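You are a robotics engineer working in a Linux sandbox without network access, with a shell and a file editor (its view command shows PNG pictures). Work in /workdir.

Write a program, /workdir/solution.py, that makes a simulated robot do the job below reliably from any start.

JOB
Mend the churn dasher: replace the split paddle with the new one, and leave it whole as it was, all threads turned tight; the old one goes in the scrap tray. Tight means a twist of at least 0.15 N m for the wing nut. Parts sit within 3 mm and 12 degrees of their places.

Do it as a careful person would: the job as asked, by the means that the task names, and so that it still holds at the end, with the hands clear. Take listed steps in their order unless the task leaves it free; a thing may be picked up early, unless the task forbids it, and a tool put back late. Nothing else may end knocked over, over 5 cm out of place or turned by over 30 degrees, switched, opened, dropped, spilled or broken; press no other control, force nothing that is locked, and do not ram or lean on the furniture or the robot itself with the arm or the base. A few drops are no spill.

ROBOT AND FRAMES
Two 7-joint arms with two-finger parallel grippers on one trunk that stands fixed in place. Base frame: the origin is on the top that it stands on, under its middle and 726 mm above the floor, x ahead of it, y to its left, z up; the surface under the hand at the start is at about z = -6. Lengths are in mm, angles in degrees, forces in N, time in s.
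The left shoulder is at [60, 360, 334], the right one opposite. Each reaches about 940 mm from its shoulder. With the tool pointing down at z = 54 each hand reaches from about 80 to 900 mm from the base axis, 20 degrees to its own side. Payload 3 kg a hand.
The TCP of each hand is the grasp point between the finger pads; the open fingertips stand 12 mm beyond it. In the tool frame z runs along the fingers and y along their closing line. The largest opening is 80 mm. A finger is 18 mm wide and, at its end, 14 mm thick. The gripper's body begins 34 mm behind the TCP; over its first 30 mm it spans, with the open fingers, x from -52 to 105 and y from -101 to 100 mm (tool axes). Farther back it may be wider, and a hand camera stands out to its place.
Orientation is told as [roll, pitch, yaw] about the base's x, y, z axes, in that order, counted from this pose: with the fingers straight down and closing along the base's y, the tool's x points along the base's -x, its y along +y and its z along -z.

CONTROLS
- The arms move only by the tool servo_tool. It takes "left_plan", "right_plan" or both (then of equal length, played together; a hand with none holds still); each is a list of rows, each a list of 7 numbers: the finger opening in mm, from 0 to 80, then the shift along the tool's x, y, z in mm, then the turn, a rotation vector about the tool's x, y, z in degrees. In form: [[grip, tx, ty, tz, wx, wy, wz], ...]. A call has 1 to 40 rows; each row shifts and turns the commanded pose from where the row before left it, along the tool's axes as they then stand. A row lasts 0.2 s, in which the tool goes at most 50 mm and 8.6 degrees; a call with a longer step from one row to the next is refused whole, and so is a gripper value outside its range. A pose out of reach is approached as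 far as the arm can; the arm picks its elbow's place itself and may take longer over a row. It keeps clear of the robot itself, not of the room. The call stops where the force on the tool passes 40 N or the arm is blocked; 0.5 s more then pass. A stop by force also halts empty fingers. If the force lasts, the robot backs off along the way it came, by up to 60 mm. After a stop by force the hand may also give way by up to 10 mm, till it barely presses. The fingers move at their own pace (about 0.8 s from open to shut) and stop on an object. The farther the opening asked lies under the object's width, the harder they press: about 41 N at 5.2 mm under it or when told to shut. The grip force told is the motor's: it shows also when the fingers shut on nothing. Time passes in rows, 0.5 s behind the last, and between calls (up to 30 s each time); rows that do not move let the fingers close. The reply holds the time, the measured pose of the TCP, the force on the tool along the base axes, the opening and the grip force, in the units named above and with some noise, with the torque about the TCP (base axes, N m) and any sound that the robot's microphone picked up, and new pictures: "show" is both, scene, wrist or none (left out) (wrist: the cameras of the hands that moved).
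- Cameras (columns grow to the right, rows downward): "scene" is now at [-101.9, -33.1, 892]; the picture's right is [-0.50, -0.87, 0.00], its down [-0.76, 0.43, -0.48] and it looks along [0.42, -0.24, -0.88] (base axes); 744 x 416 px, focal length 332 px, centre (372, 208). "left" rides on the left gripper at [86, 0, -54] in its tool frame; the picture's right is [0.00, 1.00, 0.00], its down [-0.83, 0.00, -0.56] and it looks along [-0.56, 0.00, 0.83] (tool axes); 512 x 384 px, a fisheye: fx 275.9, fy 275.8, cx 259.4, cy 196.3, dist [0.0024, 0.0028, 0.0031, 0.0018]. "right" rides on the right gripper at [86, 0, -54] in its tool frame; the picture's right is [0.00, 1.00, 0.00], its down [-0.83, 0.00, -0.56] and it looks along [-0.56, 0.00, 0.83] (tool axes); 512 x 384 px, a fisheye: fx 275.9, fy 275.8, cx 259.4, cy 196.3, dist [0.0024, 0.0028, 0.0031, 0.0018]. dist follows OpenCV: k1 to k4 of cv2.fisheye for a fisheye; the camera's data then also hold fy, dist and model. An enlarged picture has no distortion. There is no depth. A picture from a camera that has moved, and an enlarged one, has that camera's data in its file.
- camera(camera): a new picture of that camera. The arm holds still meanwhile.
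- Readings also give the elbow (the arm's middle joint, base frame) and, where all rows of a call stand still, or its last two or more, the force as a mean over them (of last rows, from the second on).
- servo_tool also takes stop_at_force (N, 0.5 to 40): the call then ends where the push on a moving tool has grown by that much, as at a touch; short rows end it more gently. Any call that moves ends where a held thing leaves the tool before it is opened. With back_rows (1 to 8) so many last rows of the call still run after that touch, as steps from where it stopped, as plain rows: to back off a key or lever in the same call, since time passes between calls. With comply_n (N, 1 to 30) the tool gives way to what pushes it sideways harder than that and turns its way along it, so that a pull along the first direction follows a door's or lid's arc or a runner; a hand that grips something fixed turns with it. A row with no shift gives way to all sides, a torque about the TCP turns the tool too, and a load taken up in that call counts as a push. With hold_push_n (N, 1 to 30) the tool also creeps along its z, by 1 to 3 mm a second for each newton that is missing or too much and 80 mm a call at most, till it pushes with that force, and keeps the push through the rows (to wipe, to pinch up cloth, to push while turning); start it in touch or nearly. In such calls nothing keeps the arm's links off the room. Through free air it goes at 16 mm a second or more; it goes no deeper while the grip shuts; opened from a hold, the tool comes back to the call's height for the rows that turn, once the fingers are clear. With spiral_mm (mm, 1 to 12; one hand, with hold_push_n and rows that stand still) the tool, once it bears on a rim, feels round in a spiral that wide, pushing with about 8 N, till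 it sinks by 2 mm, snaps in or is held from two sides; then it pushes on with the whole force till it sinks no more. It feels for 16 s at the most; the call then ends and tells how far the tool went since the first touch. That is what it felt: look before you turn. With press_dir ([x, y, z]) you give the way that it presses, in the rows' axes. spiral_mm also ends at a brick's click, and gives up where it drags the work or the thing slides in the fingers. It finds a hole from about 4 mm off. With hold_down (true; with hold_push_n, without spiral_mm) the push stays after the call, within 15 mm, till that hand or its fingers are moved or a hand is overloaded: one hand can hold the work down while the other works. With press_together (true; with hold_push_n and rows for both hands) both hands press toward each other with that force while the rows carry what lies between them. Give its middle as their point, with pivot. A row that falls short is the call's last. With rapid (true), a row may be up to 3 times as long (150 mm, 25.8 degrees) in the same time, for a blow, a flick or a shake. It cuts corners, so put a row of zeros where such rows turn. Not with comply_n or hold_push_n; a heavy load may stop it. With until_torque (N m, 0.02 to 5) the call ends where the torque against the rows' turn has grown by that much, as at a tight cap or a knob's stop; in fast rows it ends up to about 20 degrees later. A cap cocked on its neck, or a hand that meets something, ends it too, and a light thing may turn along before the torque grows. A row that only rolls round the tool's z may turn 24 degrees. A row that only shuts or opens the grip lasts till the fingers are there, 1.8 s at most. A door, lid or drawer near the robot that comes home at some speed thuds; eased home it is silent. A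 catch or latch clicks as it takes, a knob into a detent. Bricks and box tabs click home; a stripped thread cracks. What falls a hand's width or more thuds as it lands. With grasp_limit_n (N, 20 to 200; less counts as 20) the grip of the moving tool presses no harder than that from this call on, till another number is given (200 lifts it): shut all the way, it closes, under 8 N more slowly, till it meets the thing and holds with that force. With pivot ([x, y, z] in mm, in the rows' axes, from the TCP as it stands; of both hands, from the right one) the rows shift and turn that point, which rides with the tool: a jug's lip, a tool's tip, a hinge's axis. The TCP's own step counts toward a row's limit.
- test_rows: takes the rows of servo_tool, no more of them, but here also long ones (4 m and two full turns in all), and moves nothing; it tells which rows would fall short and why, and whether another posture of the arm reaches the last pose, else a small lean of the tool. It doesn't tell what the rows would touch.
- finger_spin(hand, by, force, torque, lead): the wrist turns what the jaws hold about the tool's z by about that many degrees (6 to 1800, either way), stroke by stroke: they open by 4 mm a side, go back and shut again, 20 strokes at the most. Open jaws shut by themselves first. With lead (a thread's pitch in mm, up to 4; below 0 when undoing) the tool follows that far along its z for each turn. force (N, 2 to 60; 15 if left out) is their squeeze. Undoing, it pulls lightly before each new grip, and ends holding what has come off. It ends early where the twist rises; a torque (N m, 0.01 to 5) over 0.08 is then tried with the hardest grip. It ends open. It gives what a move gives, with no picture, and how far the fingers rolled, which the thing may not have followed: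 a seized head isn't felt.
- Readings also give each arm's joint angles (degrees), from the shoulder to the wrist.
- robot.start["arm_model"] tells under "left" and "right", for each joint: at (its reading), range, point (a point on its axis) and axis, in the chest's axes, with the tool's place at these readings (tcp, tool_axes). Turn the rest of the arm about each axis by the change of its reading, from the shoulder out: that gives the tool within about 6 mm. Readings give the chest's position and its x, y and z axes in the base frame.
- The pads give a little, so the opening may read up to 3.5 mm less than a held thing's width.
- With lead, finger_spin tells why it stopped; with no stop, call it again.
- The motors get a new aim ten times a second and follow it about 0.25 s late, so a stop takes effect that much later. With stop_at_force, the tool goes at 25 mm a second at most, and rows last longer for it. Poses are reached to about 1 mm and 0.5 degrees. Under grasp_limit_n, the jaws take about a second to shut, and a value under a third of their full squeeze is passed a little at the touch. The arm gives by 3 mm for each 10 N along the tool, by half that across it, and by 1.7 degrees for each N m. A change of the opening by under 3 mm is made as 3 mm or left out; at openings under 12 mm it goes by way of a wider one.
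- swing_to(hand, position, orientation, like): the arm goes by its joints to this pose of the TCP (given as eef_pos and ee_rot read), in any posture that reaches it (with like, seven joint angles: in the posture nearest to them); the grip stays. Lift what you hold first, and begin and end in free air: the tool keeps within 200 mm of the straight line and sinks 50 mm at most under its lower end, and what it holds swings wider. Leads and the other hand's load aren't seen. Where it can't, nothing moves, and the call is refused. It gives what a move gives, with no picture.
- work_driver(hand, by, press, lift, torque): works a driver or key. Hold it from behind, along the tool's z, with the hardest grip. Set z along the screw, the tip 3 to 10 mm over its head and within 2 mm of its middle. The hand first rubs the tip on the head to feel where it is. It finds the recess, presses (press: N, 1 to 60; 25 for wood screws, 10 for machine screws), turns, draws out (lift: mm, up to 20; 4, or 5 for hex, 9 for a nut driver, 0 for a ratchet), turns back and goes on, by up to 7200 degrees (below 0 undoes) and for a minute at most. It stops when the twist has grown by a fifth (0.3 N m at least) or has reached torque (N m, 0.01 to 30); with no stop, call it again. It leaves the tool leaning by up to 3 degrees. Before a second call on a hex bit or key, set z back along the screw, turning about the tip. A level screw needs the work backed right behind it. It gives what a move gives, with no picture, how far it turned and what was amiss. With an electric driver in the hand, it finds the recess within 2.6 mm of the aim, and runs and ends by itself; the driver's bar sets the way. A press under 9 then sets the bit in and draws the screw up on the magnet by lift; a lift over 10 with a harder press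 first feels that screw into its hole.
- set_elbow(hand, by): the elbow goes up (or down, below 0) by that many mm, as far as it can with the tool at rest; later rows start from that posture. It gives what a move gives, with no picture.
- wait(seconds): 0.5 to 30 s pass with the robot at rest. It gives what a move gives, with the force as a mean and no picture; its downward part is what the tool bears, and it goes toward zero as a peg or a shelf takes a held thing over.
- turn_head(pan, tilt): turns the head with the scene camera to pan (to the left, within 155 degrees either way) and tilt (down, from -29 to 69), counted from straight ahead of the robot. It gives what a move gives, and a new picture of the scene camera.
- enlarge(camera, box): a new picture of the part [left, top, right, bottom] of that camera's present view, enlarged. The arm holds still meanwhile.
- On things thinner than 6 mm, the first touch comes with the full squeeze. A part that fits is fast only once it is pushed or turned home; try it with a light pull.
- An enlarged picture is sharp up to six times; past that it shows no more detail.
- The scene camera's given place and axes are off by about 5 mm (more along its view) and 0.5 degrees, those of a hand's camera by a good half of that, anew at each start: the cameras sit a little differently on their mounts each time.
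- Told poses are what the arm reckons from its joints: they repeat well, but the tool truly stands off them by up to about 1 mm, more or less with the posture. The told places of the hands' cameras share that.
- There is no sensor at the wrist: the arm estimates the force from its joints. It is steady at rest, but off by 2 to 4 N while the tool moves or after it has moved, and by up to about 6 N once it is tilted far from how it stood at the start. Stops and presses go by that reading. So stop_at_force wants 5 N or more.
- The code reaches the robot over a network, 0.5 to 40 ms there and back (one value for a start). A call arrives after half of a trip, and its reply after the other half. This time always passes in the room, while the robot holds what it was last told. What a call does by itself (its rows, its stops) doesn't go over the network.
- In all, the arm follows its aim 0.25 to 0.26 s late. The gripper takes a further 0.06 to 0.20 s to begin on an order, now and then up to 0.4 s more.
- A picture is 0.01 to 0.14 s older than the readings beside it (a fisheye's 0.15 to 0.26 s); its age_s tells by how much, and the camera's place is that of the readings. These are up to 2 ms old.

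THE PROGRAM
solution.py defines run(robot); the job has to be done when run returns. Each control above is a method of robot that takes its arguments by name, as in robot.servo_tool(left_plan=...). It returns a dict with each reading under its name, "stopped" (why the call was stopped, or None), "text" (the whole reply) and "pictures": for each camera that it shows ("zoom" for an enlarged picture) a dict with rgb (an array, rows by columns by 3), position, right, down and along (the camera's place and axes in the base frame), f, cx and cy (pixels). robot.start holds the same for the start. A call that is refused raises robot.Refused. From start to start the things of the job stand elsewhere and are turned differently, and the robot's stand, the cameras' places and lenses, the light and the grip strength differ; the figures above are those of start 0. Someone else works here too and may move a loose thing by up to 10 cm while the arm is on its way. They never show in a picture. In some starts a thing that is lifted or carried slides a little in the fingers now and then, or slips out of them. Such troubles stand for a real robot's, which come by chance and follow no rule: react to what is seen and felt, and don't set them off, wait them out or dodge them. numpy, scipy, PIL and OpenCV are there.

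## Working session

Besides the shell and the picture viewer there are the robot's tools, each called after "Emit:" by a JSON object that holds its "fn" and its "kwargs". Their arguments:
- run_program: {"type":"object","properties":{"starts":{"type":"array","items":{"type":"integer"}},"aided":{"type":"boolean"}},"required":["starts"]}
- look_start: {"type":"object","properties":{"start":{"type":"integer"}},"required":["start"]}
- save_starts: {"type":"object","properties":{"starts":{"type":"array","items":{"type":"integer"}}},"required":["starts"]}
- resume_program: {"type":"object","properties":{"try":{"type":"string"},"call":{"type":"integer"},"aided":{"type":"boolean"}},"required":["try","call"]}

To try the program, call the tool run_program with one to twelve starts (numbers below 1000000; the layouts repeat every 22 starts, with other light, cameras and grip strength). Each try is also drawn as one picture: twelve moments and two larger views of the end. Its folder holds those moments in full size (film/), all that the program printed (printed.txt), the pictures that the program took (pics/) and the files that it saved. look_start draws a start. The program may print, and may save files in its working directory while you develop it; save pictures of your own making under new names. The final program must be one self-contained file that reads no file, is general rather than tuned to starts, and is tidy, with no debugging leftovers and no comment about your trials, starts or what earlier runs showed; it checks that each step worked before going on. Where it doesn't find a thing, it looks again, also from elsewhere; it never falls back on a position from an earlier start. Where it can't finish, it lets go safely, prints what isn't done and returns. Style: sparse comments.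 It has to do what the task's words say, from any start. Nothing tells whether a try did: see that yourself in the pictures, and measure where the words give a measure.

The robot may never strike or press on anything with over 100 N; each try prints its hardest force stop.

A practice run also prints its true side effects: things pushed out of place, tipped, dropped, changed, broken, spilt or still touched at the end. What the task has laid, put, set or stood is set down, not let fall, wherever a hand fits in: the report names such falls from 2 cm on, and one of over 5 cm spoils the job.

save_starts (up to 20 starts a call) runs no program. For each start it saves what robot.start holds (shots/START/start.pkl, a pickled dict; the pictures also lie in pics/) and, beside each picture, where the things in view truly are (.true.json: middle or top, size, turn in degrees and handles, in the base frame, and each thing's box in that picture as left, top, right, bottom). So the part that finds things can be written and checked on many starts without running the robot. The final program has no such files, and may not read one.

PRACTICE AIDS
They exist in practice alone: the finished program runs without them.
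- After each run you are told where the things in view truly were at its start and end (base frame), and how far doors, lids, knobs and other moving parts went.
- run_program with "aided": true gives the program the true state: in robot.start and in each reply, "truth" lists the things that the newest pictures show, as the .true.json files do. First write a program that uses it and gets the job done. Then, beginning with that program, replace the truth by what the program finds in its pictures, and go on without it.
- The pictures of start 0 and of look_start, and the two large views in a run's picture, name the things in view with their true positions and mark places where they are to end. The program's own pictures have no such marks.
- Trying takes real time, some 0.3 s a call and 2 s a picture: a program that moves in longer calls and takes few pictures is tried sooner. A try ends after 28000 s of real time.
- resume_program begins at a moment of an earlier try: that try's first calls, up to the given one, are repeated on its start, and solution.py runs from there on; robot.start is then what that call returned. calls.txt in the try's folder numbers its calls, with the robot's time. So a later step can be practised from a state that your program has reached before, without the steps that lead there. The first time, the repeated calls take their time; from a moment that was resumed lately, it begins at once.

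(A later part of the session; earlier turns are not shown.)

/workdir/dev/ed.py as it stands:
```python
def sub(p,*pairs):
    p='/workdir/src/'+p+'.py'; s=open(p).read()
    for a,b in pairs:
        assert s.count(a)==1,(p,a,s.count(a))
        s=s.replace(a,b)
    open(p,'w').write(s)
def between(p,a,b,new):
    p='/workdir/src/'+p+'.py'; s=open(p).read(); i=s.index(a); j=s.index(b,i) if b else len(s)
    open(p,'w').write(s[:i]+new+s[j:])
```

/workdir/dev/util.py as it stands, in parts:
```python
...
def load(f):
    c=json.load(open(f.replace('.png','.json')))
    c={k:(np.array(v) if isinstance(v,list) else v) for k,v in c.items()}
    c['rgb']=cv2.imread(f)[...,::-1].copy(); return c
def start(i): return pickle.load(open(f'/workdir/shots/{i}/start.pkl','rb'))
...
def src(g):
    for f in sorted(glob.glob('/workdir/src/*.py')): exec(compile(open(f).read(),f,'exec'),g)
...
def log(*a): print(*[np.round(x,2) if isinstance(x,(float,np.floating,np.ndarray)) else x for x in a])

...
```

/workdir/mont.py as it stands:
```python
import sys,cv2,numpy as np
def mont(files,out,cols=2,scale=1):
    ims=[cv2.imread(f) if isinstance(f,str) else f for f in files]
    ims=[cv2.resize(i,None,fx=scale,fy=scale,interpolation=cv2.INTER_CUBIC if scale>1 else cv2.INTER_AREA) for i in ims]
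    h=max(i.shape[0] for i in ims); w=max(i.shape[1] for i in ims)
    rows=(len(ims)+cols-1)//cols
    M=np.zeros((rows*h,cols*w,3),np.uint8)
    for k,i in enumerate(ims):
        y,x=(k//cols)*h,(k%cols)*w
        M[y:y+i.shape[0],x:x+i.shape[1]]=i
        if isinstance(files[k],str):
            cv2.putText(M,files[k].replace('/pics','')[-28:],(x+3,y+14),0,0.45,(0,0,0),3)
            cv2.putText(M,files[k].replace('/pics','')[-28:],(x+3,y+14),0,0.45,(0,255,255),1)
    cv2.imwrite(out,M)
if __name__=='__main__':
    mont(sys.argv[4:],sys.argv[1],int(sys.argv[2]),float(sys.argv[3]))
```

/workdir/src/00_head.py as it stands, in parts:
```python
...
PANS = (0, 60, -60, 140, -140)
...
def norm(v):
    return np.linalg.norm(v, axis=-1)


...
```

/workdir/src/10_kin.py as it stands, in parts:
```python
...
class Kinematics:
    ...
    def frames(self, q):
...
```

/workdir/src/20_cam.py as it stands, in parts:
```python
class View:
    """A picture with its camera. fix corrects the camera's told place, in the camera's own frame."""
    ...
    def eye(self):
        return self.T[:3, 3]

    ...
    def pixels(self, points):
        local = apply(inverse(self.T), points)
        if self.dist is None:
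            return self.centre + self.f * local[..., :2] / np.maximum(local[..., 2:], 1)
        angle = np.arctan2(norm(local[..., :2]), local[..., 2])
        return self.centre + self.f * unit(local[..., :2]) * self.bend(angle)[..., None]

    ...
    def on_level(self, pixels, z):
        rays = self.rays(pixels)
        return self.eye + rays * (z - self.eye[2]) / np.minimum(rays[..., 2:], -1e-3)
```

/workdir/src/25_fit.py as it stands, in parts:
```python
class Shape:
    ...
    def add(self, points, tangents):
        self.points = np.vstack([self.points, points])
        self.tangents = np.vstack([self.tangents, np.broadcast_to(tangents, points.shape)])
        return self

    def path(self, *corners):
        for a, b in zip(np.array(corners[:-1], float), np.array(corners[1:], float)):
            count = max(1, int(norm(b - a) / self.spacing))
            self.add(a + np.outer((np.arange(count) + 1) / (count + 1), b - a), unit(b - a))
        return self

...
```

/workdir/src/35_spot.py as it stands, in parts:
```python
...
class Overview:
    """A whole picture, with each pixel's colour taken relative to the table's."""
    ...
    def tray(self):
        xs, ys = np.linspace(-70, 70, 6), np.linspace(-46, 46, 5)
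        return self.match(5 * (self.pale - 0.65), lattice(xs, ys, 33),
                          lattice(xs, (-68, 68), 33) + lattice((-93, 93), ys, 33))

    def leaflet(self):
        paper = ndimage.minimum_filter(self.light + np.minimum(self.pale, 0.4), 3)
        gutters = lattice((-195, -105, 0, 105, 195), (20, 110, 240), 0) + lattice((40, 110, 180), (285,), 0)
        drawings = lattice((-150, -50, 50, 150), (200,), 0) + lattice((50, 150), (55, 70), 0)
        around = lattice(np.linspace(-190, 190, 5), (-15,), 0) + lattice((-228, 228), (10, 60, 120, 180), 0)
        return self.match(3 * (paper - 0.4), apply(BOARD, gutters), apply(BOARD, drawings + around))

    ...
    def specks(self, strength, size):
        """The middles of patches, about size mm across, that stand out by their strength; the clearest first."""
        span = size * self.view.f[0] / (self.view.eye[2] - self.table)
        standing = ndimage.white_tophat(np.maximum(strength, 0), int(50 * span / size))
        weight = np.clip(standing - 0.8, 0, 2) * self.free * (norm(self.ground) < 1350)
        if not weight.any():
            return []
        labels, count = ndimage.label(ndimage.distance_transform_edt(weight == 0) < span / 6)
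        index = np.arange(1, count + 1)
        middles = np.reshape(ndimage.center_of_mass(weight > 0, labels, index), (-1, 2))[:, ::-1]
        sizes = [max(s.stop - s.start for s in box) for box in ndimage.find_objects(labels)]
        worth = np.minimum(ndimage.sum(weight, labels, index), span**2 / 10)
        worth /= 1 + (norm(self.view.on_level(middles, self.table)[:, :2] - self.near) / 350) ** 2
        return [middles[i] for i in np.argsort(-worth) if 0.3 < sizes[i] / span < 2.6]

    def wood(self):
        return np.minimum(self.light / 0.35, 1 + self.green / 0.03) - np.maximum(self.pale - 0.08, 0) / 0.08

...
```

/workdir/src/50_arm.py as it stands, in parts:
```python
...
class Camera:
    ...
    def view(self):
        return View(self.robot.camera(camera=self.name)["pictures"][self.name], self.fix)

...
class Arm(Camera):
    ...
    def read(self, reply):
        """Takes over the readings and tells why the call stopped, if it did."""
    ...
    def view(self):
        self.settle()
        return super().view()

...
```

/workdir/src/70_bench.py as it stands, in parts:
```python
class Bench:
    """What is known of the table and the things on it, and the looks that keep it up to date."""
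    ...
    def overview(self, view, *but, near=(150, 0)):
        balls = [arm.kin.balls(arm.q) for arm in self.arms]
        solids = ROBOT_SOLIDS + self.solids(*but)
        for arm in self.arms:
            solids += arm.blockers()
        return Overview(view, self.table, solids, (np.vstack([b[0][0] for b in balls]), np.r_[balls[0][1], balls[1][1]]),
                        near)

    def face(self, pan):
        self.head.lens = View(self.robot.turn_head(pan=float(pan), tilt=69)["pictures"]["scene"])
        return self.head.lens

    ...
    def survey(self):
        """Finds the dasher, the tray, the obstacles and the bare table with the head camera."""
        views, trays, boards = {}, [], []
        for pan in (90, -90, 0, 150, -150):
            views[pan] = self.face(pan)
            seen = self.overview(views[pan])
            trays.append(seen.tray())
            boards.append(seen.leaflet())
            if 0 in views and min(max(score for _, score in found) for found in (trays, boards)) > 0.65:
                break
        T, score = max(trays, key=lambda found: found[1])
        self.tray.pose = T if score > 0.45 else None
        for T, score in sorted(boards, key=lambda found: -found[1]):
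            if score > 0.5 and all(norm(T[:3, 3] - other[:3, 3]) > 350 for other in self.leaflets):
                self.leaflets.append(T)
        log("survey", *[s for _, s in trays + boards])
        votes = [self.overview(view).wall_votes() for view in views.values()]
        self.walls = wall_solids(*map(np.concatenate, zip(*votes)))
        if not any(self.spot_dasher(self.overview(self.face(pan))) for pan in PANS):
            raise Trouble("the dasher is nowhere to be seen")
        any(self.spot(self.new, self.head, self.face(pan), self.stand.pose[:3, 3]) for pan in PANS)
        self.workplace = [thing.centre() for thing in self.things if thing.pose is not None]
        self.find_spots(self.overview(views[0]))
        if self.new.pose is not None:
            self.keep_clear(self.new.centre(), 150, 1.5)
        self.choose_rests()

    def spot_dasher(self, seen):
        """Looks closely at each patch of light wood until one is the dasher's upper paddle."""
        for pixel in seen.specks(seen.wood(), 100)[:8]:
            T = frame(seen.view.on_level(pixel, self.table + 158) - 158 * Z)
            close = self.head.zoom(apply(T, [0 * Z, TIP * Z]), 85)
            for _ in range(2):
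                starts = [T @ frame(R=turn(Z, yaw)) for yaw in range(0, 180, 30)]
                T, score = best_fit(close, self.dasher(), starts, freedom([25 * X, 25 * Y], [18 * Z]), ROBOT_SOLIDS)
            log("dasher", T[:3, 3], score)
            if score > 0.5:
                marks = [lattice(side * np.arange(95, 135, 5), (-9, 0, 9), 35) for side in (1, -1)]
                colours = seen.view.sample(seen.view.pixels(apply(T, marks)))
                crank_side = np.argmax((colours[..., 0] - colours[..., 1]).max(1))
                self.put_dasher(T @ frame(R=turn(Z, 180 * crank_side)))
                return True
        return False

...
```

View /tmp/a.png

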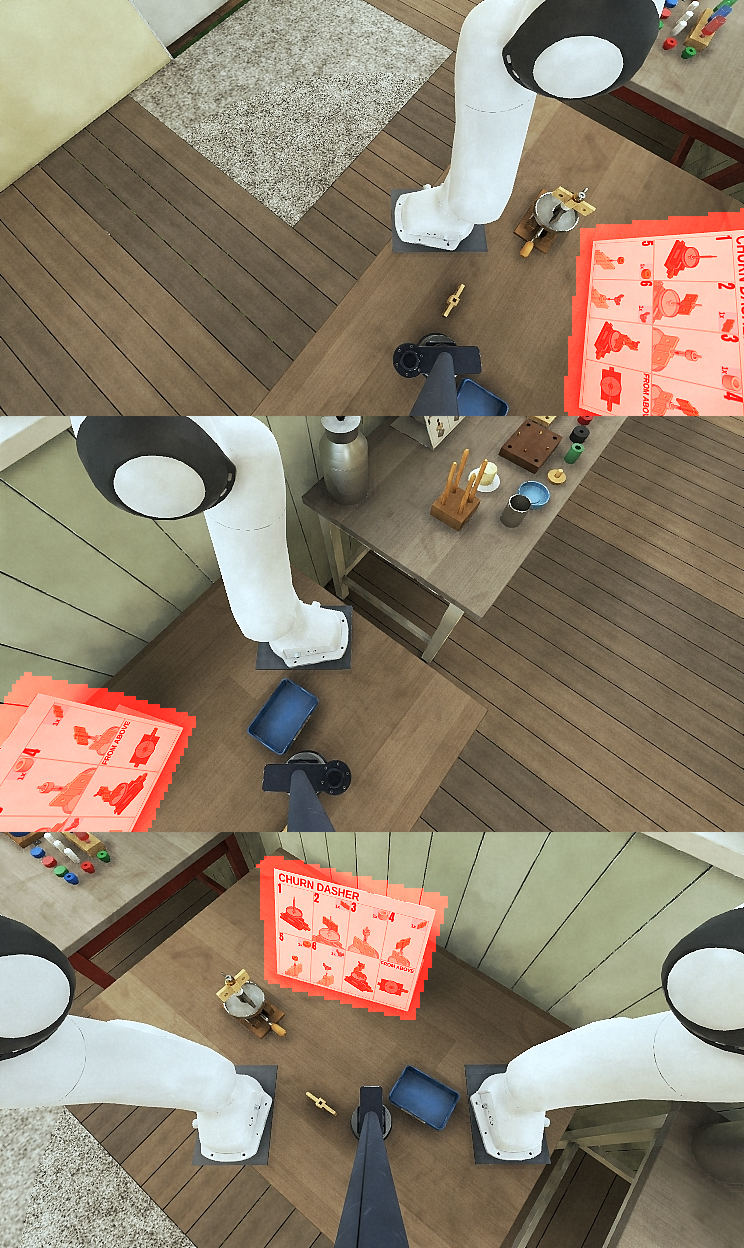

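```bash
cd /workdir/dev && cat > t54.py <<'EOF'
from util import *
src(globals())
class R: pass
r=R(); r.start=start(0); b=Bench(r)
for a in b.arms: a.q=a.rest; a.T=a.kin.frames(a.q)[-1][0]
v=View(load('../runs/068_start1013/pics/009_scene.png'))
s=b.overview(v)
b.leaflets=[s.leaflet()[0]]; b.tray.pose=s.tray()[0]
s=b.overview(v)
w=s.wood()
span=100*v.f[0]/v.eye[2]
st=ndimage.white_tophat(np.maximum(w,0),int(50*span/100))
im=np.uint8(v.rgb[...,::-1]).copy()
for i,p in enumerate(s.specks(w,100)[:12]): cv2.putText(im,str(i),tuple(int(x) for x in p),0,.4,(0,0,255))
g=cv2.cvtColor(np.uint8(np.clip(st-.8,0,2)*100+55*(st>.8)),cv2.COLOR_GRAY2BGR)
cv2.imwrite('/tmp/a.png',cv2.resize(np.vstack([im,g]),None,fx=1.3,fy=1.3))
EOF
python3 t54.py
```

```text
(no output)
```

View /tmp/a.png

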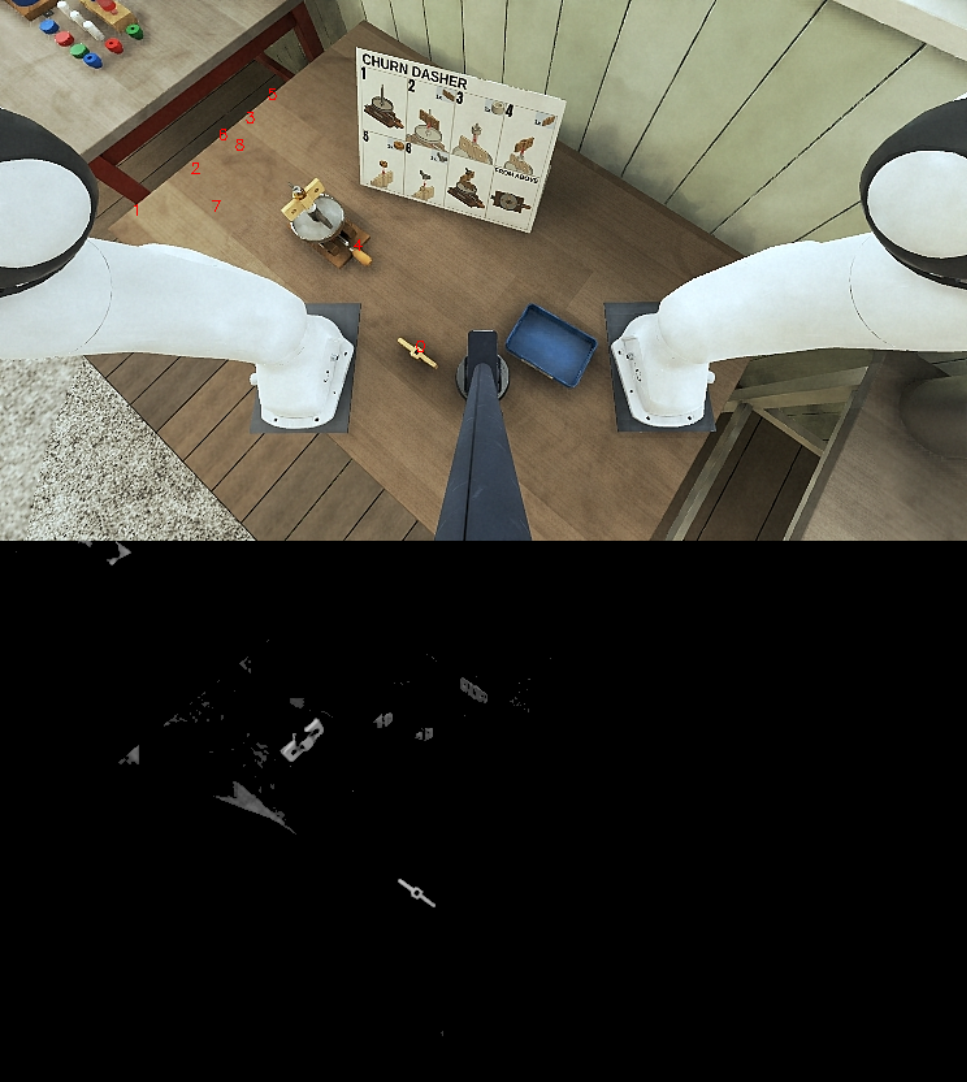

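```bash
cd /workdir && grep -h " dasher \[" runs/0[56]*/log.txt | awk '{print $NF}' | sort -n | uniq -c | awk '{printf "%s:%s ",$2,$1}'; echo; grep -h " locate " runs/0[56]*/log.txt | awk '{print $4}' | sort -n | uniq -c | awk '{printf "%s:%s ",$2,$1}'; echo; grep -h " spot new paddle scene" runs/0[56]*/log.txt | awk '{print $NF}' | sort -n | uniq -c | awk '{printf "%s:%s ",$2,$1}'; cat src/40_things.py
```

```text
0.1:1 0.11:1 0.12:2 0.13:2 0.14:2 0.15:1 0.16:4 0.17:8 0.18:2 0.19:2 0.2:1 0.21:3 0.22:6 0.54:1 0.64:1 0.65:1 0.67:1 0.68:1 0.69:7 0.7:4 0.71:1 0.72:4 0.73:4 0.74:5 0.75:9 0.76:4 0.77:6 0.78:1 0.79:2 0.8:2 0.81:2 
0.1:2 0.4:1 0.45:1 0.5:1 0.53:1 0.63:1 0.64:1 0.65:4 0.66:6 0.68:3 0.69:8 0.7:11 0.71:14 0.72:9 0.73:19 0.74:9 0.75:9 0.76:7 0.77:7 0.79:2 
0.12:3 0.13:1 0.14:6 0.15:5 0.16:3 0.17:1 0.18:1 0.19:2 0.2:1 0.21:1 0.22:3 0.23:6 0.24:1 0.25:1 0.26:4 0.27:8 0.28:5 0.29:9 0.3:2 0.32:1 0.34:2 0.39:2 0.4:1 0.41:2 0.42:1 0.44:2 0.45:2 0.46:1 0.49:1 0.5:1 0.53:3 0.54:2 0.55:2 0.57:1 0.58:1 0.59:1 0.6:1 0.61:1 0.62:1 0.67:1 0.68:1 0.69:4 0.73:1 0.76:3 0.77:2 0.78:5 0.79:4 0.8:3 0.81:4 0.82:4 0.83:6 0.84:4 0.85:1 0.86:1 0.87:1 0.9:1 

class Thing:
    """Something on the table. pose is None while it is in a hand, or lost since it was at the point last."""

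    def __init__(self, name, shape):
        self.name, self.shape, self.pose, self.last, self.round = name, shape, None, 350 * X, False
        self.size, _, self.height = np.ptp(shape.points, axis=0)
        self.middle, self.good_fit = self.height / 2 * Z, 0.5 if self.size > 60 else GOOD_FIT

    def centre(self):
        return apply(self.pose, self.middle)

    def solids(self):
        return [] if self.pose is None else placed(self.pose, self.shape.solids)

    def lose(self, T):
        self.pose, self.last = None, T[:3, 3]


class Part(Thing):
    """seat is its pose on the dasher, where it may be turned by any of turns; fallen are the ways it can lie."""

    def __init__(self, name, shape, tint, seat, turns, grasps, fallen):
        super().__init__(name, shape)
        self.tint, self.seat, self.grasps, self.fallen = tint, seat, grasps, fallen
        self.turns = [frame(R=turn(Z, yaw)) for yaw in turns]
        self.flips, self.sweeps = [np.eye(4), frame(2 * self.middle, turn(Y, 180))], ()

    def resting(self, point, R):
        """Its pose with the axes R, its middle over the point and its lowest edge at the point's level."""
        return frame(point - (*(R @ self.middle)[:2], (self.shape.points @ R[2]).min()), R)

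    def pinches(self):
        """Rough grasps from all sides of the part as it lies, good enough to shift it."""
        points, found = apply(self.pose, self.shape.points), []
        axis = self.pose[:3, 0 if abs(self.pose[2, 0]) < 0.7 else 2]
        for yaw, lean, x in product(range(0, 360, 15), (0, 25, 48), (0, 33, -33) if self.size > 60 else [0]):
            centre = apply(self.pose, self.middle + x * X)
            centre[2] = max(points[:, 2].max() - 10, points[:, 2].min() + 15)
            T = frame(centre, aim(heading(axis) + yaw, lean))
            local = apply(inverse(T), points)
            across = local[abs(local[:, 0]) < 13, 1]
            if len(across) and np.ptp(across) < 60 and local[:, 2].min() > -32:
                T = inverse(self.pose) @ T @ frame((across.min() + across.max()) / 2 * Y)
                found.append(Grasp(T, T, np.ptp(across), np.ptp(across) + 14, abs(wrap(yaw, 90)) / 10, False))
        return found


# T is the tool's pose in the part's frame once it holds it, and take the pose in which it closes on it.
# Only a neat grasp serves at the shaft.
Grasp = namedtuple("Grasp", "T take width opening cost neat")


def grasps(yaws, lean, back, height, width, cost, neat=True):
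    poses = [frame(turn(Z, yaw) @ (-back, 0, height), aim(yaw, lean)) for yaw in yaws]
    return [Grasp(T, T, width, width + 24, cost, neat) for T in poses]


def paddle(name, tint, seat):
    ends = (0, 180)
    hub = grasps(ends, 0, 0, 29, 20, 0) + grasps(ends, 40, 0, 27, 20, 0) + grasps(ends, 0, 0, 39, 20, 2)
    wing = grasps(ends, 25, 27, 28, 8, 0.5) + grasps(ends, 45, 29, 28, 8, 0.5) + grasps(ends, 0, 30, 28, 8, 1.5)
    corner = [grasp for place in ((0, 40, 39), (25, 41, 37), (50, 42, 32), (68, 43, 29))
              for grasp in grasps(ends, *place, 8, 3)] + grasps(ends, 0, 38, 42, 8, 4.5)
    tipping = [grasp._replace(take=frame(3 * Z, turn(X, roll)) @ grasp.T, opening=52, cost=grasp.cost + 5)
               for grasp in hub[:2] + wing[:2] for roll in (20, -20)]
    shoulder = grasps((90, -90), 60, 18, 28, 20, 3, False)
    return Part(name, paddle_shape(), tint, seat, ends, hub + wing + corner + tipping + shoulder,
                [turn(X, 90), turn(Y, 90)])


def ring(name, tint, bore, height, seat):
    yaws = range(0, 360, 30)
    part = Part(name, ring_shape(11.95, bore, height), tint, seat, yaws,
                grasps(yaws, 45, 0, 15, 24, 0) + grasps(yaws, 0, 0, 14, 24, 1.5) + grasps([0], 65, 5, 10, 24, 3),
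                [turn(Y, 90)])
    part.round = True
    return part


def wing_nut(seat):
    skew = (25, -25, 155, 205)
    boss = grasps((0, 180), 0, 0, 14, 16, 0) + grasps(skew, 0, 0, 14, 16, 1.5)
    nut = Part("wing nut", nut_shape(), Overview.steel, seat, range(0, 360, 30),
               [grasp._replace(opening=50) for grasp in boss],
               [turn(X, 90) @ turn(Z, roll) for roll in (-20, 0, 20)] + [turn(X, 135)])
    nut.flips, nut.sweeps = [np.eye(4)], (30, 60, 92, 45, 0, -30, -60, -92)
    for R in nut.fallen:
        lying = nut.resting(0 * Z, R)
        T = inverse(lying) @ frame(apply(lying, 14 * Z) * (1, 1, 0) + 14.5 * Z, aim(heading(R[:, 2]), -20))
        nut.grasps.append(Grasp(T, T, 38, 56, 3, False))
    return nut
```

```bash
cd /workdir && cat > /tmp/e.py <<'EOF'
import sys; sys.path.insert(0,'dev')
from ed import *
between('35_spot','        weight = np.clip(standing - 0.8','    def wood(self)','''        standing, found = standing * self.free * (norm(self.ground) < 1350), []
        for floor in (0.8, 1.3):
            weight = np.clip(standing - floor, 0, 2)
            labels, _ = ndimage.label((ndimage.distance_transform_edt(weight == 0) < span / 6) & weight.any())
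            for label, box in enumerate(ndimage.find_objects(labels), 1):
                patch = weight[box] * (labels[box] == label)
                middle = self.grid[box][patch > 0].mean(0)
                if 0.3 < max(patch.shape) / span < 2.6 and all(norm(middle - other) > span / 4 for _, other in found):
                    far = norm(self.view.on_level(middle, self.table)[:2] - self.near)
                    found.append((min(patch.sum(), span**2 / 10) / (1 + (far / 350) ** 2), middle))
        return [middle for _, middle in sorted(found, key=lambda speck: -speck[0])]

''')
sub('70_bench',('''        if not any(self.spot_dasher(self.overview(self.face(pan))) for pan in PANS):''','''        if not any(self.spot_dasher(self.overview(self.face(pan)), least) for least in (0.6, 0.4) for pan in PANS):'''),
('def spot_dasher(self, seen):','def spot_dasher(self, seen, least):'),
('''            if score > 0.5:
                marks''','''            if score > least and norm(T[:3, 3]) < 900:
                marks'''))
EOF
cat dev/ed.py; cp -r src /tmp/src068; python3 /tmp/e.py; sed -n 70,92p src/35_spot.py
cat > dev/t56.py <<'EOF'
from util import *
src(globals())
import re
old={}
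for f in sorted(glob.glob('/tmp/src068/*.py')): exec(open(f).read(),old)
class R: pass
r=R(); r.start=start(0); b=Bench(r)
for a in b.arms: a.q=a.rest; a.T=a.kin.frames(a.q)[-1][0]
done=set()
for d in sorted(glob.glob('../runs/*_start*'),reverse=True):
    n=int(d.split('start')[1])
    if n in done or int(d[8:11])<40 or not os.path.exists(d+'/log.txt'): continue
    fs=sorted(glob.glob(d+'/pics/*scene.png'))[1:4]
    t=next((l for l in open(d+'/log.txt') if 'truth' in l and 'split' in l),None)
    if len(fs)<3 or not t: continue
    done.add(n)
    ps=[eval(x) for x in re.findall(r'[;h] paddle (\[.*?\])',t)]
    v=View(load(fs[2])); b.leaflets=[]; b.tray.pose=None
    s=b.overview(v); T,sc=s.leaflet(); b.leaflets=[T]*int(sc>.5)
    s=b.overview(v); out=[]
    for fn in (old['Overview'].specks,Overview.specks):
        sp=fn(s,s.wood(),100)
        for p in ps:
            dd=[norm(q-v.pixels(np.array(p))) for q in sp]
            k=next((i for i,x in enumerate(dd) if x<12),None)
            out.append((k,k is not None and round(dd[k])))
    if any(k is None or k>2 for k,_ in out): print(n,out,flush=True)
print(len(done))
EOF
cd dev && OMP_NUM_THREADS=1 python3 t56.py
```

```text
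def sub(p,*pairs):
    p='/workdir/src/'+p+'.py'; s=open(p).read()
    for a,b in pairs:
        assert s.count(a)==1,(p,a,s.count(a))
        s=s.replace(a,b)
    open(p,'w').write(s)
def between(p,a,b,new):
    p='/workdir/src/'+p+'.py'; s=open(p).read(); i=s.index(a); j=s.index(b,i) if b else len(s)
    open(p,'w').write(s[:i]+new+s[j:])
        return self.free & (abs(self.light) < 0.6) & (abs(self.pale) < 0.2) & (abs(self.green) < 0.09) & ~groove

    def specks(self, strength, size):
        """The middles of patches, about size mm across, that stand out by their strength; the clearest first."""
        span = size * self.view.f[0] / (self.view.eye[2] - self.table)
        standing = ndimage.white_tophat(np.maximum(strength, 0), int(50 * span / size))
        standing, found = standing * self.free * (norm(self.ground) < 1350), []
        for floor in (0.8, 1.3):
            weight = np.clip(standing - floor, 0, 2)
            labels, _ = ndimage.label((ndimage.distance_transform_edt(weight == 0) < span / 6) & weight.any())
            for label, box in enumerate(ndimage.find_objects(labels), 1):
                patch = weight[box] * (labels[box] == label)
                middle = self.grid[box][patch > 0].mean(0)
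                if 0.3 < max(patch.shape) / span < 2.6 and all(norm(middle - other) > span / 4 for _, other in found):
                    far = norm(self.view.on_level(middle, self.table)[:2] - self.near)
                    found.append((min(patch.sum(), span**2 / 10) / (1 + (far / 350) ** 2), middle))
        return [middle for _, middle in sorted(found, key=lambda speck: -speck[0])]

    def wood(self):
        return np.minimum(self.light / 0.35, 1 + self.green / 0.03) - np.maximum(self.pale - 0.08, 0) / 0.08

    def dark(self):
        return -self.light / 0.35
1013 [(0, 4), (None, False), (0, 4), (1, 3)]
1002 [(0, 10), (None, False), (0, 10), (None, False)]
28 [(0, 1), (3, 2), (0, 1), (3, 2)]
140 [(0, 4), (4, 7), (0, 4), (4, 7)]
122 [(None, False), (0, 12), (1, 3), (0, 12)]
107 [(None, False), (0, 2), (None, False), (0, 2)]
160 [(0, 5), (3, 4), (0, 5), (3, 4)]
12 [(0, 11), (None, False), (0, 11), (None, False)]
47
```

```bash
cd /workdir && cat dev/brief.py; cat dev/devlog.py; for r in 1014 1008; do echo == $r; n=$(grep -n "plan upper" runs/068_start$r/log.txt | tail -1 | cut -d: -f1); tail -n +$n runs/068_start$r/log.txt | grep -v " swing \|hover\|near/far" | cut -c1-250 | sed 's/\.0\b//g' | awk '!/truth/ || $0!~last {print} /truth/ {last=substr($0,index($0,"truth"))}' | grep -v truth | head -60; done
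```

```text
import sys,re
run=sys.argv[1]; t0=float(sys.argv[2]) if len(sys.argv)>2 else 0; t1=float(sys.argv[3]) if len(sys.argv)>3 else 1e9
skip=sys.argv[4].split(',') if len(sys.argv)>4 else []
for l in open(f'/workdir/runs/{run}/log.txt'):
    w=l.split()
    try: t=float(w[0])
    except: continue
    if not t0<=t<=t1 or w[2] in ['truth','near/far','hover']+skip: continue
    if w[2]=='swing':
        m=re.search(r'^(.*swing \w+) \[(.*?)\] ([\d.]+) ([\d.]+) \[(.*?)\]',l); f=lambda s:','.join(str(round(float(x))) for x in s.split())
        l=m[1]+' '+f(m[2])+(' -> '+f(m[5])+' stray '+m[4] if float(m[4])>20 else '')
    print(re.sub(' +',' ',l).strip()[:170])


def log(*a):
    print("%6.1f" % SPY.get("t", 0), "#%d" % SPY.get("n", 0), *[np.round(x, 2) if isinstance(x, (float, np.floating, np.ndarray)) else x for x in a], file=LOG, flush=True)
    if a[0] in ("SETBACK", "TROUBLE", "DUMP") and SPY.get("dumped") != SPY.get("n"):
        dump()


def dump():
    import pickle, sys
    SPY["dumped"] = SPY.get("n")
    f = sys._getframe(1)
    while f and not isinstance(f.f_locals.get("self", f.f_locals.get("mender")), Mender):
        f = f.f_back
    if f is None:
        return
    class P(pickle.Pickler):
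        def persistent_id(self, o):
            if isinstance(o, Spy):
                return "None"
            if callable(o) and getattr(o, "__module__", 0) == dump.__module__ and hasattr(o, "__qualname__"):
                return o.__qualname__
    try:
        with open("state%d.pkl" % SPY.get("n", 0), "wb") as out:
            P(out).dump(f.f_locals.get("self", f.f_locals.get("mender")))
    except Exception as e:
        log("no dump", e)


class Spy:
    def __init__(self, robot):
        self.robot, self.start, self.Refused = robot, robot.start, robot.Refused

    def __getattr__(self, name):
        def call(**kw):
            SPY["n"] = SPY.get("n", 0) + 1
            try:
                r = getattr(self.robot, name)(**kw)
            except self.Refused as e:
                log("REFUSED", name, str(e)[:200])
                raise
            SPY["t"] = r.get("t", SPY.get("t", 0))
            if r.get("stopped") and "as much as was asked" not in r["stopped"]:
                log("STOP", name, r["stopped"][:160])
            for line in r["text"].splitlines():
                if "sound" in line or "heard" in line:
                    log("SOUND", line)
            if name == "enlarge":
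                log("   truth", *["%s %s %s;" % (t["name"][:7], t.get("centre"), t.get("yaw", t.get("turn"))) for t in r.get("truth") or [] if t["name"] != "leaflet"])
            return r
        return call


LOG, SPY, _run = open("log.txt", "w"), {}, run
np.set_printoptions(suppress=True, linewidth=200)


def run(robot):
    import time
    try:
        _run(Spy(robot))
    finally:
        log("cpu", time.process_time())


_fit = fit


def fit(view, shape, T, ways, blockers=(), rough=False):
    import pickle, sys
    out = _fit(view, shape, T, ways, blockers, rough)
    if not rough:
        with open("fits.pkl", "ab") as f:
            pickle.dump(dict(n=SPY.get("n"), t=SPY.get("t"), cam=view.T, shape=shape.__dict__, T=T, ways=ways, blockers=blockers, out=out, by=sys._getframe(1).f_code.co_name), f)
    return out
== 1014
 470.8 #312 plan upper paddle 5.61 left [ 0.  0. 27.] -0.77 [110.11 -87.43 130.01]
 477.9 #317 sight upper paddle 0.96 [-0.15  0.08 -0.04] 0.03
 480.1 #320 sight upper paddle 0.95 [ 0.54  0.03 -0.05] 0.01
 484.8 #324 gripped 20 [-0.36 -0.06 -0.12]
 492.5 #329 shaft 0.51 [109.17 -87.71   0.41] -38.68 2
 492.5 #329 tip 0.77 [0.17 0.05 0.03]
 493.6 #331 held upper paddle 0.81 [ 0.14  0.03 -0.17] [-0.   -0.48  0.  ]
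 499.1 #336 entered 6.7 [ 0.09  0.51 46.2 ] [-1.7 -2.2  3.4]
 503.5 #338 lowered True [-0.11 -0.19 -0.6 ] [-2.8 -3.2  3.4]
 509.8 #343 sight upper paddle 0.87 [-0.14 -0.21 -0.42] 4.54
 509.8 #343 plan brass collar 4.71 left [ 0.  0. 15.] -0.71 [109.33 -87.65 165.64]
 515.4 #348 sight brass collar 0.62 [-0.02  0.21 -0.01] 0
 517.4 #351 sight brass collar 0.63 [ 0.02 -0.42  0.16] 0
 522.4 #355 gripped 21.8 [ 0.22 -0.04 -0.06]
 529.6 #360 shaft 0.58 [109.69 -87.38   0.14] -38.41 2
 529.6 #360 tip 0.79 [ 0.03 -0.2   0.03]
 530.8 #362 held brass collar 0.82 [-0.27 -0.09  0.02] [-0.13  0.23  0.  ]
 536.3 #367 entered 7.05 [-0.22 -0.73  9.95] [-1.8 -1.4  1.2]
 539.3 #369 lowered True [0.48 0.07 0.45] [-1.8 -1.9  0.1]
 543.6 #373 sight brass collar 0.83 [ 0.37  0.65 -0.17] 0
 543.6 #373 plan wing nut 13.15 left [ 0.  0. 14.] -1 [109.72 -87.58 173.56]
 558.1 #379 sight wing nut 0.65 [ 0.03 -0.14  0.22] 18.92
 560.6 #382 sight wing nut 0.66 [-0.54  0.05  0.32] -1.23
 565.5 #386 gripped 15.2 [ 0.39 -0.07  0.1 ]
 578.4 #394 shaft 0.47 [109.37 -88.2    0.53] -37.02 3
 578.4 #394 tip 0.71 [0.07 0.03 0.07]
 579.5 #396 held wing nut 0.71 [0.52 0.24 0.18] [-0.01 -0.26 -3.57]
 584.5 #401 entered 3.52 [ 0.47 -0.4   5.48] [ 0.5 -0.9  1.5]
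 589.7 #402 wound [3.6 0.9 2.2] [ 0.13 -0.12  0.25]
 590.6 #403 pull 0 [ 3.3 -2.5 -6.5]
 595.2 #408 shaft 0.37 [109.94 -88.62  -0.07] -37.46 3
 595.2 #408 tip 0.35 [-0.73 -0.36  0.73]
 595.2 #408 nut 0.77 [  0.19   0.12 179.23] -9.93
 598.9 #411 shaft 0.48 [109.76 -88.5    0.02] -37.36 3
 598.9 #411 tip 0 [0. 0. 0.]
 598.9 #411 nut 0.73 [  0.09   0.15 179.13] -7.5
 602.3 #414 at nut 5.63 [-0.46 -0.2  -0.24]
 603.4 #415 gripped 15.2 [-0.16 -0.    0.66]
 608.3 #418 at nut 5.45 [-0.46 -0.2   0.83]
 609.4 #419 gripped 15.2 [-0.06 -0.    0.73]
 615.8 #423 at nut 4.95 [0.04 0.8  0.43]
 617.1 #424 gripped 15.2 [-0.26  0.7   0.43]
 622.3 #427 at nut 4.45 [0.64 0.2  0.43]
 623.6 #428 gripped 15.2 [-0.16  0.5   1.03]
 629.5 #431 at nut 3.95 [0.44 0.6  0.53]
 630.8 #432 gripped 15.2 [-0.26  0.7   1.43]
 636.9 #436 at nut 3.45 [-0.26 -0.6   0.53]
 638 #437 gripped 15.2 [0.14 0.1  0.53]
 644 #441 at nut 2.95 [ 0.14  0.2  -0.77]
 645.2 #442 gripped 15.2 [ 0.04  0.2  -0.37]
 650.4 #445 at nut 2.45 [-0.16 -0.1  -0.67]
 651.7 #446 gripped 15.2 [ 0.14 -0.   -0.17]
 657.1 #449 at nut 1.95 [-0.56 -0.1   0.53]
 658.4 #450 gripped 15.2 [0.04 0.4  0.43]
 666 #453 at nut 1.45 [-0.16  0.1   0.73]
 667.8 #454 gripped 15.2 [-0.16  0.2   0.63]
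 678.1 #459 at nut 0.95 [ 0.64  0.3  -0.27]
 679.6 #460 gripped 15.2 [ 0.14  0.1  -0.27]
 687.2 #463 at nut 0.45 [0.64 0.5  0.03]
 688.5 #464 gripped 15.2 [ 0.04  0.4  -0.07]
== 1008
 443.4 #294 plan upper paddle 4.91 right [27. -0. 28.] -0.91 [114.75 -87.35 123.55]
 448.3 #298 sight upper paddle 0.95 [ 0.16  0.42 -0.53] 0.13
 450.4 #301 sight upper paddle 0.93 [-0.02  0.13  0.35] 0.02
 455.4 #305 gripped 7.9 [-0.17 -0.48 -0.58]
 462.6 #310 shaft 0.51 [114.94 -87.06  -6.05] -40.25 2
 462.6 #310 tip 0.81 [-0.07 -0.1  -0.  ]
 463.7 #312 held upper paddle 0.84 [ 0.94 -0.08  0.17] [ 0.   -0.54 -0.  ]
 469.5 #317 entered 7.13 [ 0.09  0.49 45.77] [-0.9  0.  -0.5]
 474 #319 lowered True [ 0.09  0.39 -0.83] [0.  0.9 1.2]
 480.8 #324 sight upper paddle 0.87 [-0.13  0.05 -0.6 ] 4.19
 480.8 #324 plan brass collar 4.05 right [ 0.  0. 15.] -0.71 [114.87 -87.16 159.03]
 486.5 #329 sight brass collar 0.64 [ 0.    0.8  -0.65] 0
 488.6 #332 sight brass collar 0.59 [-0.05 -0.31  0.37] 0
 493.9 #336 gripped 23 [ 0.28 -0.05  0.28]
 500.8 #341 shaft 0.55 [114.78 -87.24  -6.47] -40.71 2
 500.8 #341 tip 0.82 [-0.14 -0.28  0.01]
 501.9 #343 held brass collar 0.83 [ 0.36 -0.3  -0.78] [ 0.32 -0.    0.  ]
 507.8 #348 entered 6.22 [-0.02 -0.31 10.78] [-1.   0.4  0.4]
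 510.6 #350 lowered True [0.08 0.39 0.18] [-1.6  0.2  0.5]
 515 #354 sight brass collar 0.82 [-0.09  0.69 -0.37] 0
 515 #354 plan wing nut 11.65 right [ 0.  0. 14.] -1 [114.64 -87.52 166.78]
 532.2 #364 sight wing nut 0.63 [ 0.01  2.16 -0.68] -18.15
 534.7 #367 sight wing nut 0.63 [ 0.4  -0.69  0.66] 3.21
 540 #371 gripped 15.3 [ 0.75 -0.07 -0.79]
 543.5 #373 REFUSED swing_to it found no way there; nothing moved
 547.7 #374 SETBACK the right arm fell short
 547.7 #374 plan wing nut 7.96 right [ 0.  0. 14.] -1 [114.64 -87.52 166.78]
 547.7 #375 REFUSED swing_to it found no way there; nothing moved
 549.2 #376 SETBACK the right arm fell short
 549.2 #376 plan wing nut 3.26 right [ 0.  0. 14.] -1 [ 348.79 -207.58   -6.72]
 552.3 #379 held wing nut 0.7 [ 1.   -0.12 -6.5 ] [0.02 0.1  0.68]
 558.4 #382 lowered True [ 0.26 -0.68 -0.18] [-1.5 -0.5  0.7]
 563.7 #386 sight wing nut 0.66 [-0.69  0.34 -0.3 ] -5.06
 563.7 #386 plan wing nut 10.21 right [ 0.  0. 14.] -1 [114.64 -87.52 166.78]
 572.4 #390 sight wing nut 0.68 [ 0.3  -0.07 -0.3 ] 0.33
 574.4 #393 sight wing nut 0.68 [ 0.01 -0.22  0.53] -0.65
 579.3 #397 gripped 15.3 [-0.36 -0.43  0.27]
 582.6 #399 REFUSED swing_to it found no way there; nothing moved
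 585.1 #400 SETBACK the right arm fell short
 585.1 #400 plan wing nut 8.35 right [ 0.  0. 14.] -1 [114.64 -87.52 166.78]
 585.1 #401 REFUSED swing_to it found no way there; nothing moved
 586.7 #402 SETBACK the right arm fell short
 586.7 #402 plan wing nut 3.09 right [ 0.  0. 14.] -1 [ 348.79 -207.58   -6.72]
 589.3 #405 held wing nut 0.73 [ 0.03  0.19 -0.31] [-0.    0.21  0.52]
 595.6 #408 lowered True [ 0.91 -0.65 -0.19] [0.  0.3 0.5]
 601.1 #412 sight wing nut 0.64 [-0.42  1.   -0.8 ] -0.19
 601.1 #412 plan wing nut 10.58 right [ 0.  0. 14.] -1 [114.64 -87.52 166.78]
 610 #416 sight wing nut 0.66 [ 0.05  0.12 -0.04] 0.62
 612 #419 sight wing nut 0.68 [-0.09 -0.51  0.6 ] -0.13
 617.1 #423 gripped 15.3 [ 0.26 -0.37 -0.05]
 620.4 #425 REFUSED swing_to it found no way there; nothing moved
 623.4 #426 SETBACK the right arm fell short
 623.4 #426 plan wing nut 9.76 right [ 0.  0. 14.] -1 [114.64 -87.52 166.78]
 623.4 #427 REFUSED swing_to it found no way there; nothing moved
 624.9 #428 SETBACK the right arm fell short
 624.9 #428 plan wing nut 3.19 right [ 0.  0. 14.] -1 [ 348.79 -207.58   -6.72]
 627.6 #431 held wing nut 0.72 [0.57 0.16 0.42] [ 0.02  0.18 -0.35]
 633.8 #434 lowered True [ 0.51 -0.22 -0.05] [-0.3  0.4  0.8]
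 639.5 #438 sight wing nut 0.62 [-0.32  0.15 -0.35] 0.41
 639.5 #438 plan wing nut 11.81 right [ 0.  0. 14.] -1 [114.64 -87.52 166.78]
```

```bash
cd /workdir && cat > dev/t57.py <<'EOF'
import re,glob,sys
def w(a): return (a+90)%180-90
for b in sys.argv[1:]:
  for d in sorted(glob.glob(f'/workdir/runs/{b}_*')):
    L=open(d+'/log.txt').read().splitlines()
    first=next((l for l in L if 'truth' in l and 'split' in l),None)
    if not first: continue
    y0=float(re.search(r'split p \[.*?\] (\S+);',first)[1])
    idx=[i for i,l in enumerate(L) if 'plan upper' in l]
    if not idx: continue
    out=[];last=None
    for l in L[idx[-1]:]:
        x=l.split()
        if 'truth' in l:
            ps={int(eval(p)[2]>120):w(float(y)-y0-90*(eval(p)[2]>120)) for p,y in re.findall(r'[;h] paddle (\[.*?\]) (\S+?);',l.replace(';',';;')) if eval(p)[2]>70 and eval(p)[2]<160}
            if len(ps)==2 and ps!=last: last=ps; out.append('(%d,%d)'%(ps[0],ps[1]))
        elif x[2]=='twist': out.append('tw'+x[4])
        elif x[2]=='stop': out.append('st'+x[3])
        elif x[2]=='wound': out.append('W')
    print(d[-9:],*out)
EOF
python3 dev/t57.py 059 064 068; tail -22 runs/068_start1014/log.txt | cut -c1-200 | grep -v "truth\|swing"
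```

```text
_start107 (0,4) W st0.17 tw0.68
_start122 (0,4) W st0.19 tw0.66
_start140 (0,4) W st0.35 tw0.56 (-1,4)
_start162 (0,4) W st0.14 tw0.47 (-2,-1)
9_start21 (-1,4) (-1,3) W st0.11 tw0.46 (-2,-2)
9_start28 (0,4) W st0.21 tw0.38 (-1,-1)
59_start8 (0,4) W st0.2 tw0.63 (-2,-4)
start1000 (0,4) W st0.1 tw0.45
start1001 (0,5) (1,5) W st0.14 tw0.43 (-1,0)
start1002 (0,3) W st0.14 tw0.53
start1003 (1,4) W st0.12 tw0.38 (-1,-1)
start1004 (0,4) W st0.06 tw0.31 (-1,0)
start1005 (-1,3) W st-0.07 tw0.34 (-2,-3)
start1006 (0,4) W st0.02 tw0.42
start1007 (0,4) W st0.12 tw0.59 (-1,-2)
start1040 (0,4) W st0.48 tw0.83 (0,3)
start1042 (0,3) W st0.01 tw0.34 (-1,-1)
start1064 (-1,4) W st0.04 tw0.55
start1008 (-1,3) W st0.18 st0.68 tw0.87 (-4,-8)
start1009 (1,5) W st0.05 tw0.49 (-1,-1)
start1010 (0,4) W st-0.03 tw0.28 st-0.04 tw0.61 (-2,-6)
start1011 (-1,3) W st-0.2 tw0.51 (-2,-4)
start1012 (1,5) W st0.13 tw0.45 (1,4)
start1014 (1,5) (1,-6) W st0.09 tw0.48 (0,-10)
start1040 (0,3) W st0.02 tw0.59
start1062 (0,4) (0,3) W st0.13 tw0.42 (-1,-2)
_start116 (0,4) W st0.14 st0.18 tw0.57 (-2,-2)
_start138 (0,3) (0,4) W st-0.04 tw0.61 (-1,3)
68_start6 (0,4) W W st0.06 tw0.41 (-2,-2)
 657.1 #449 at nut 1.95 [-0.56 -0.1   0.53]
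 658.4 #450 gripped 15.2 [0.04 0.4  0.43]
 666.0 #453 at nut 1.45 [-0.16  0.1   0.73]
 667.8 #454 gripped 15.2 [-0.16  0.2   0.63]
 678.1 #459 at nut 0.95 [ 0.64  0.3  -0.27]
 679.6 #460 gripped 15.2 [ 0.14  0.1  -0.27]
 687.2 #463 at nut 0.45 [0.64 0.5  0.03]
 688.5 #464 gripped 15.2 [ 0.04  0.4  -0.07]
 697.2 #468 at nut 0.0 [-0.26  0.2  -0.42]
 698.3 #469 gripped 14.8 [ 0.04  0.3  -0.42]
 700.1 #470 STOP servo_tool stopped in row 5 (left hand): the torque grew by the amount asked; the commanded pose is now the measured one
 700.1 #470 stop 0.09 -136.0
 707.9 #478 twist 0.52 0.48
 711.3 #482 shaft 0.41 [109.97 -88.27   0.01] -40.05 3
 711.3 #482 tip 0.0 [0. 0. 0.]
 711.3 #482 nut 0.67 [ -0.02   0.16 173.57] 99.89
 711.3 #482 final rise 0.07
 717.8 #485 cpu 66.69
```

```bash
cd /workdir && awk '$1>=528 && $1<=580' runs/068_start1014/log.txt | grep "truth" | sed 's/\.0\b//g' | cut -c1-260; python3 dev/brief.py 068_start1014 540 579; awk '$1>=368 && $1<=395' runs/068_start1014/calls.txt | tr '\n' ';'
```

```text
 529.6 #360    truth paddle [110, -88, 97] -38; spacer [110, -88, 122] -39; paddle [110, -88, 147] 56; brass c [132, -71, 209] -29; wing nu [261, 32, 9] 164; split p [452, -523, 21] 164; dash sc None -14;
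 530.8 #362    truth paddle [110, -88, 97] -38; spacer [110, -88, 122] -39; paddle [110, -88, 147] 56; brass c [132, -71, 209] -29; wing nu [261, 32, 9] 164; split p [452, -523, 21] 164; dash sc None -14;
 543.6 #373    truth paddle [110, -88, 97] -38; spacer [110, -89, 122] -38; paddle [110, -88, 147] 45; brass c [110, -88, 169] -31; wing nu [261, 32, 9] 164; split p [452, -523, 21] 164; dash sc None -14;
 558.1 #379    truth paddle [110, -88, 97] -38; spacer [110, -89, 122] -38; paddle [110, -88, 147] 45; brass c [110, -88, 169] -31; wing nu [261, 32, 9] 164; split p [452, -523, 21] 164; dash sc None -14;
 560.6 #382    truth paddle [110, -88, 97] -38; spacer [110, -89, 122] -38; paddle [110, -88, 147] 45; brass c [110, -88, 169] -31; wing nu [261, 32, 9] 164; split p [452, -523, 21] 164; dash sc None -14;
 578.4 #394    truth paddle [110, -88, 97] -38; spacer [110, -89, 122] -38; paddle [110, -88, 147] 45; brass c [110, -88, 169] -31; wing nu [110, -88, 208] 171; split p [452, -523, 21] 164; dash sc None -14;
 579.5 #396    truth paddle [110, -88, 97] -38; spacer [110, -89, 122] -38; paddle [110, -88, 147] 45; brass c [110, -88, 169] -31; wing nu [110, -88, 208] 171; split p [452, -523, 21] 164; dash sc None -14;
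543.6 #373 sight brass collar 0.83 [ 0.37 0.65 -0.17] 0.0
543.6 #373 plan wing nut 13.15 left [ 0. 0. 14.] -1.0 [109.72 -87.58 173.56]
553.1 #374 swing left 47,2,21,136,33,67,37
554.6 #375 swing left 49,4,14,147,15,41,32
555.9 #376 swing left 51,6,7,158,-3,15,27
558.1 #379 sight wing nut 0.65 [ 0.03 -0.14 0.22] 18.92
560.6 #382 sight wing nut 0.66 [-0.54 0.05 0.32] -1.23
565.5 #386 gripped 15.2 [ 0.39 -0.07 0.1 ]
570.9 #388 swing left 37,-1,36,150,-6,14,51 -> 59,-1,14,150,-7,14,52 stray 28.22
572.8 #389 swing left 26,10,51,143,-22,19,31
574.6 #390 swing left -8,21,87,136,-37,24,10
575.9 #391 swing left -18,28,101,143,-38,49,12
578.4 #394 shaft 0.47 [109.37 -88.2 0.53] -37.02 3
578.4 #394 tip 0.71 [0.07 0.03 0.07]
368 537.2 s servo_tool;369 539.3 s servo_tool;370 540.4 s servo_tool;371 542.5 s servo_tool;372 543.6 s wait;373 543.6 s enlarge;374 553.1 s swing_to;375 554.6 s swing_to;376 555.9 s swing_to;377 557.1 s servo_tool;378 558.1 s wait;379 558.1 s enlarge;380 559.6 s servo_tool;381 560.6 s wait;382 560.6 s enlarge;383 561.4 s servo_tool;384 562.9 s servo_tool;385 564.4 s servo_tool;386 565.5 s servo_tool;387 568.9 s servo_tool;388 570.9 s swing_to;389 572.8 s swing_to;390 574.6 s swing_to;391 575.9 s swing_to;392 577.3 s servo_tool;393 578.4 s wait;394 578.4 s enlarge;395 579.5 s wait;
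```

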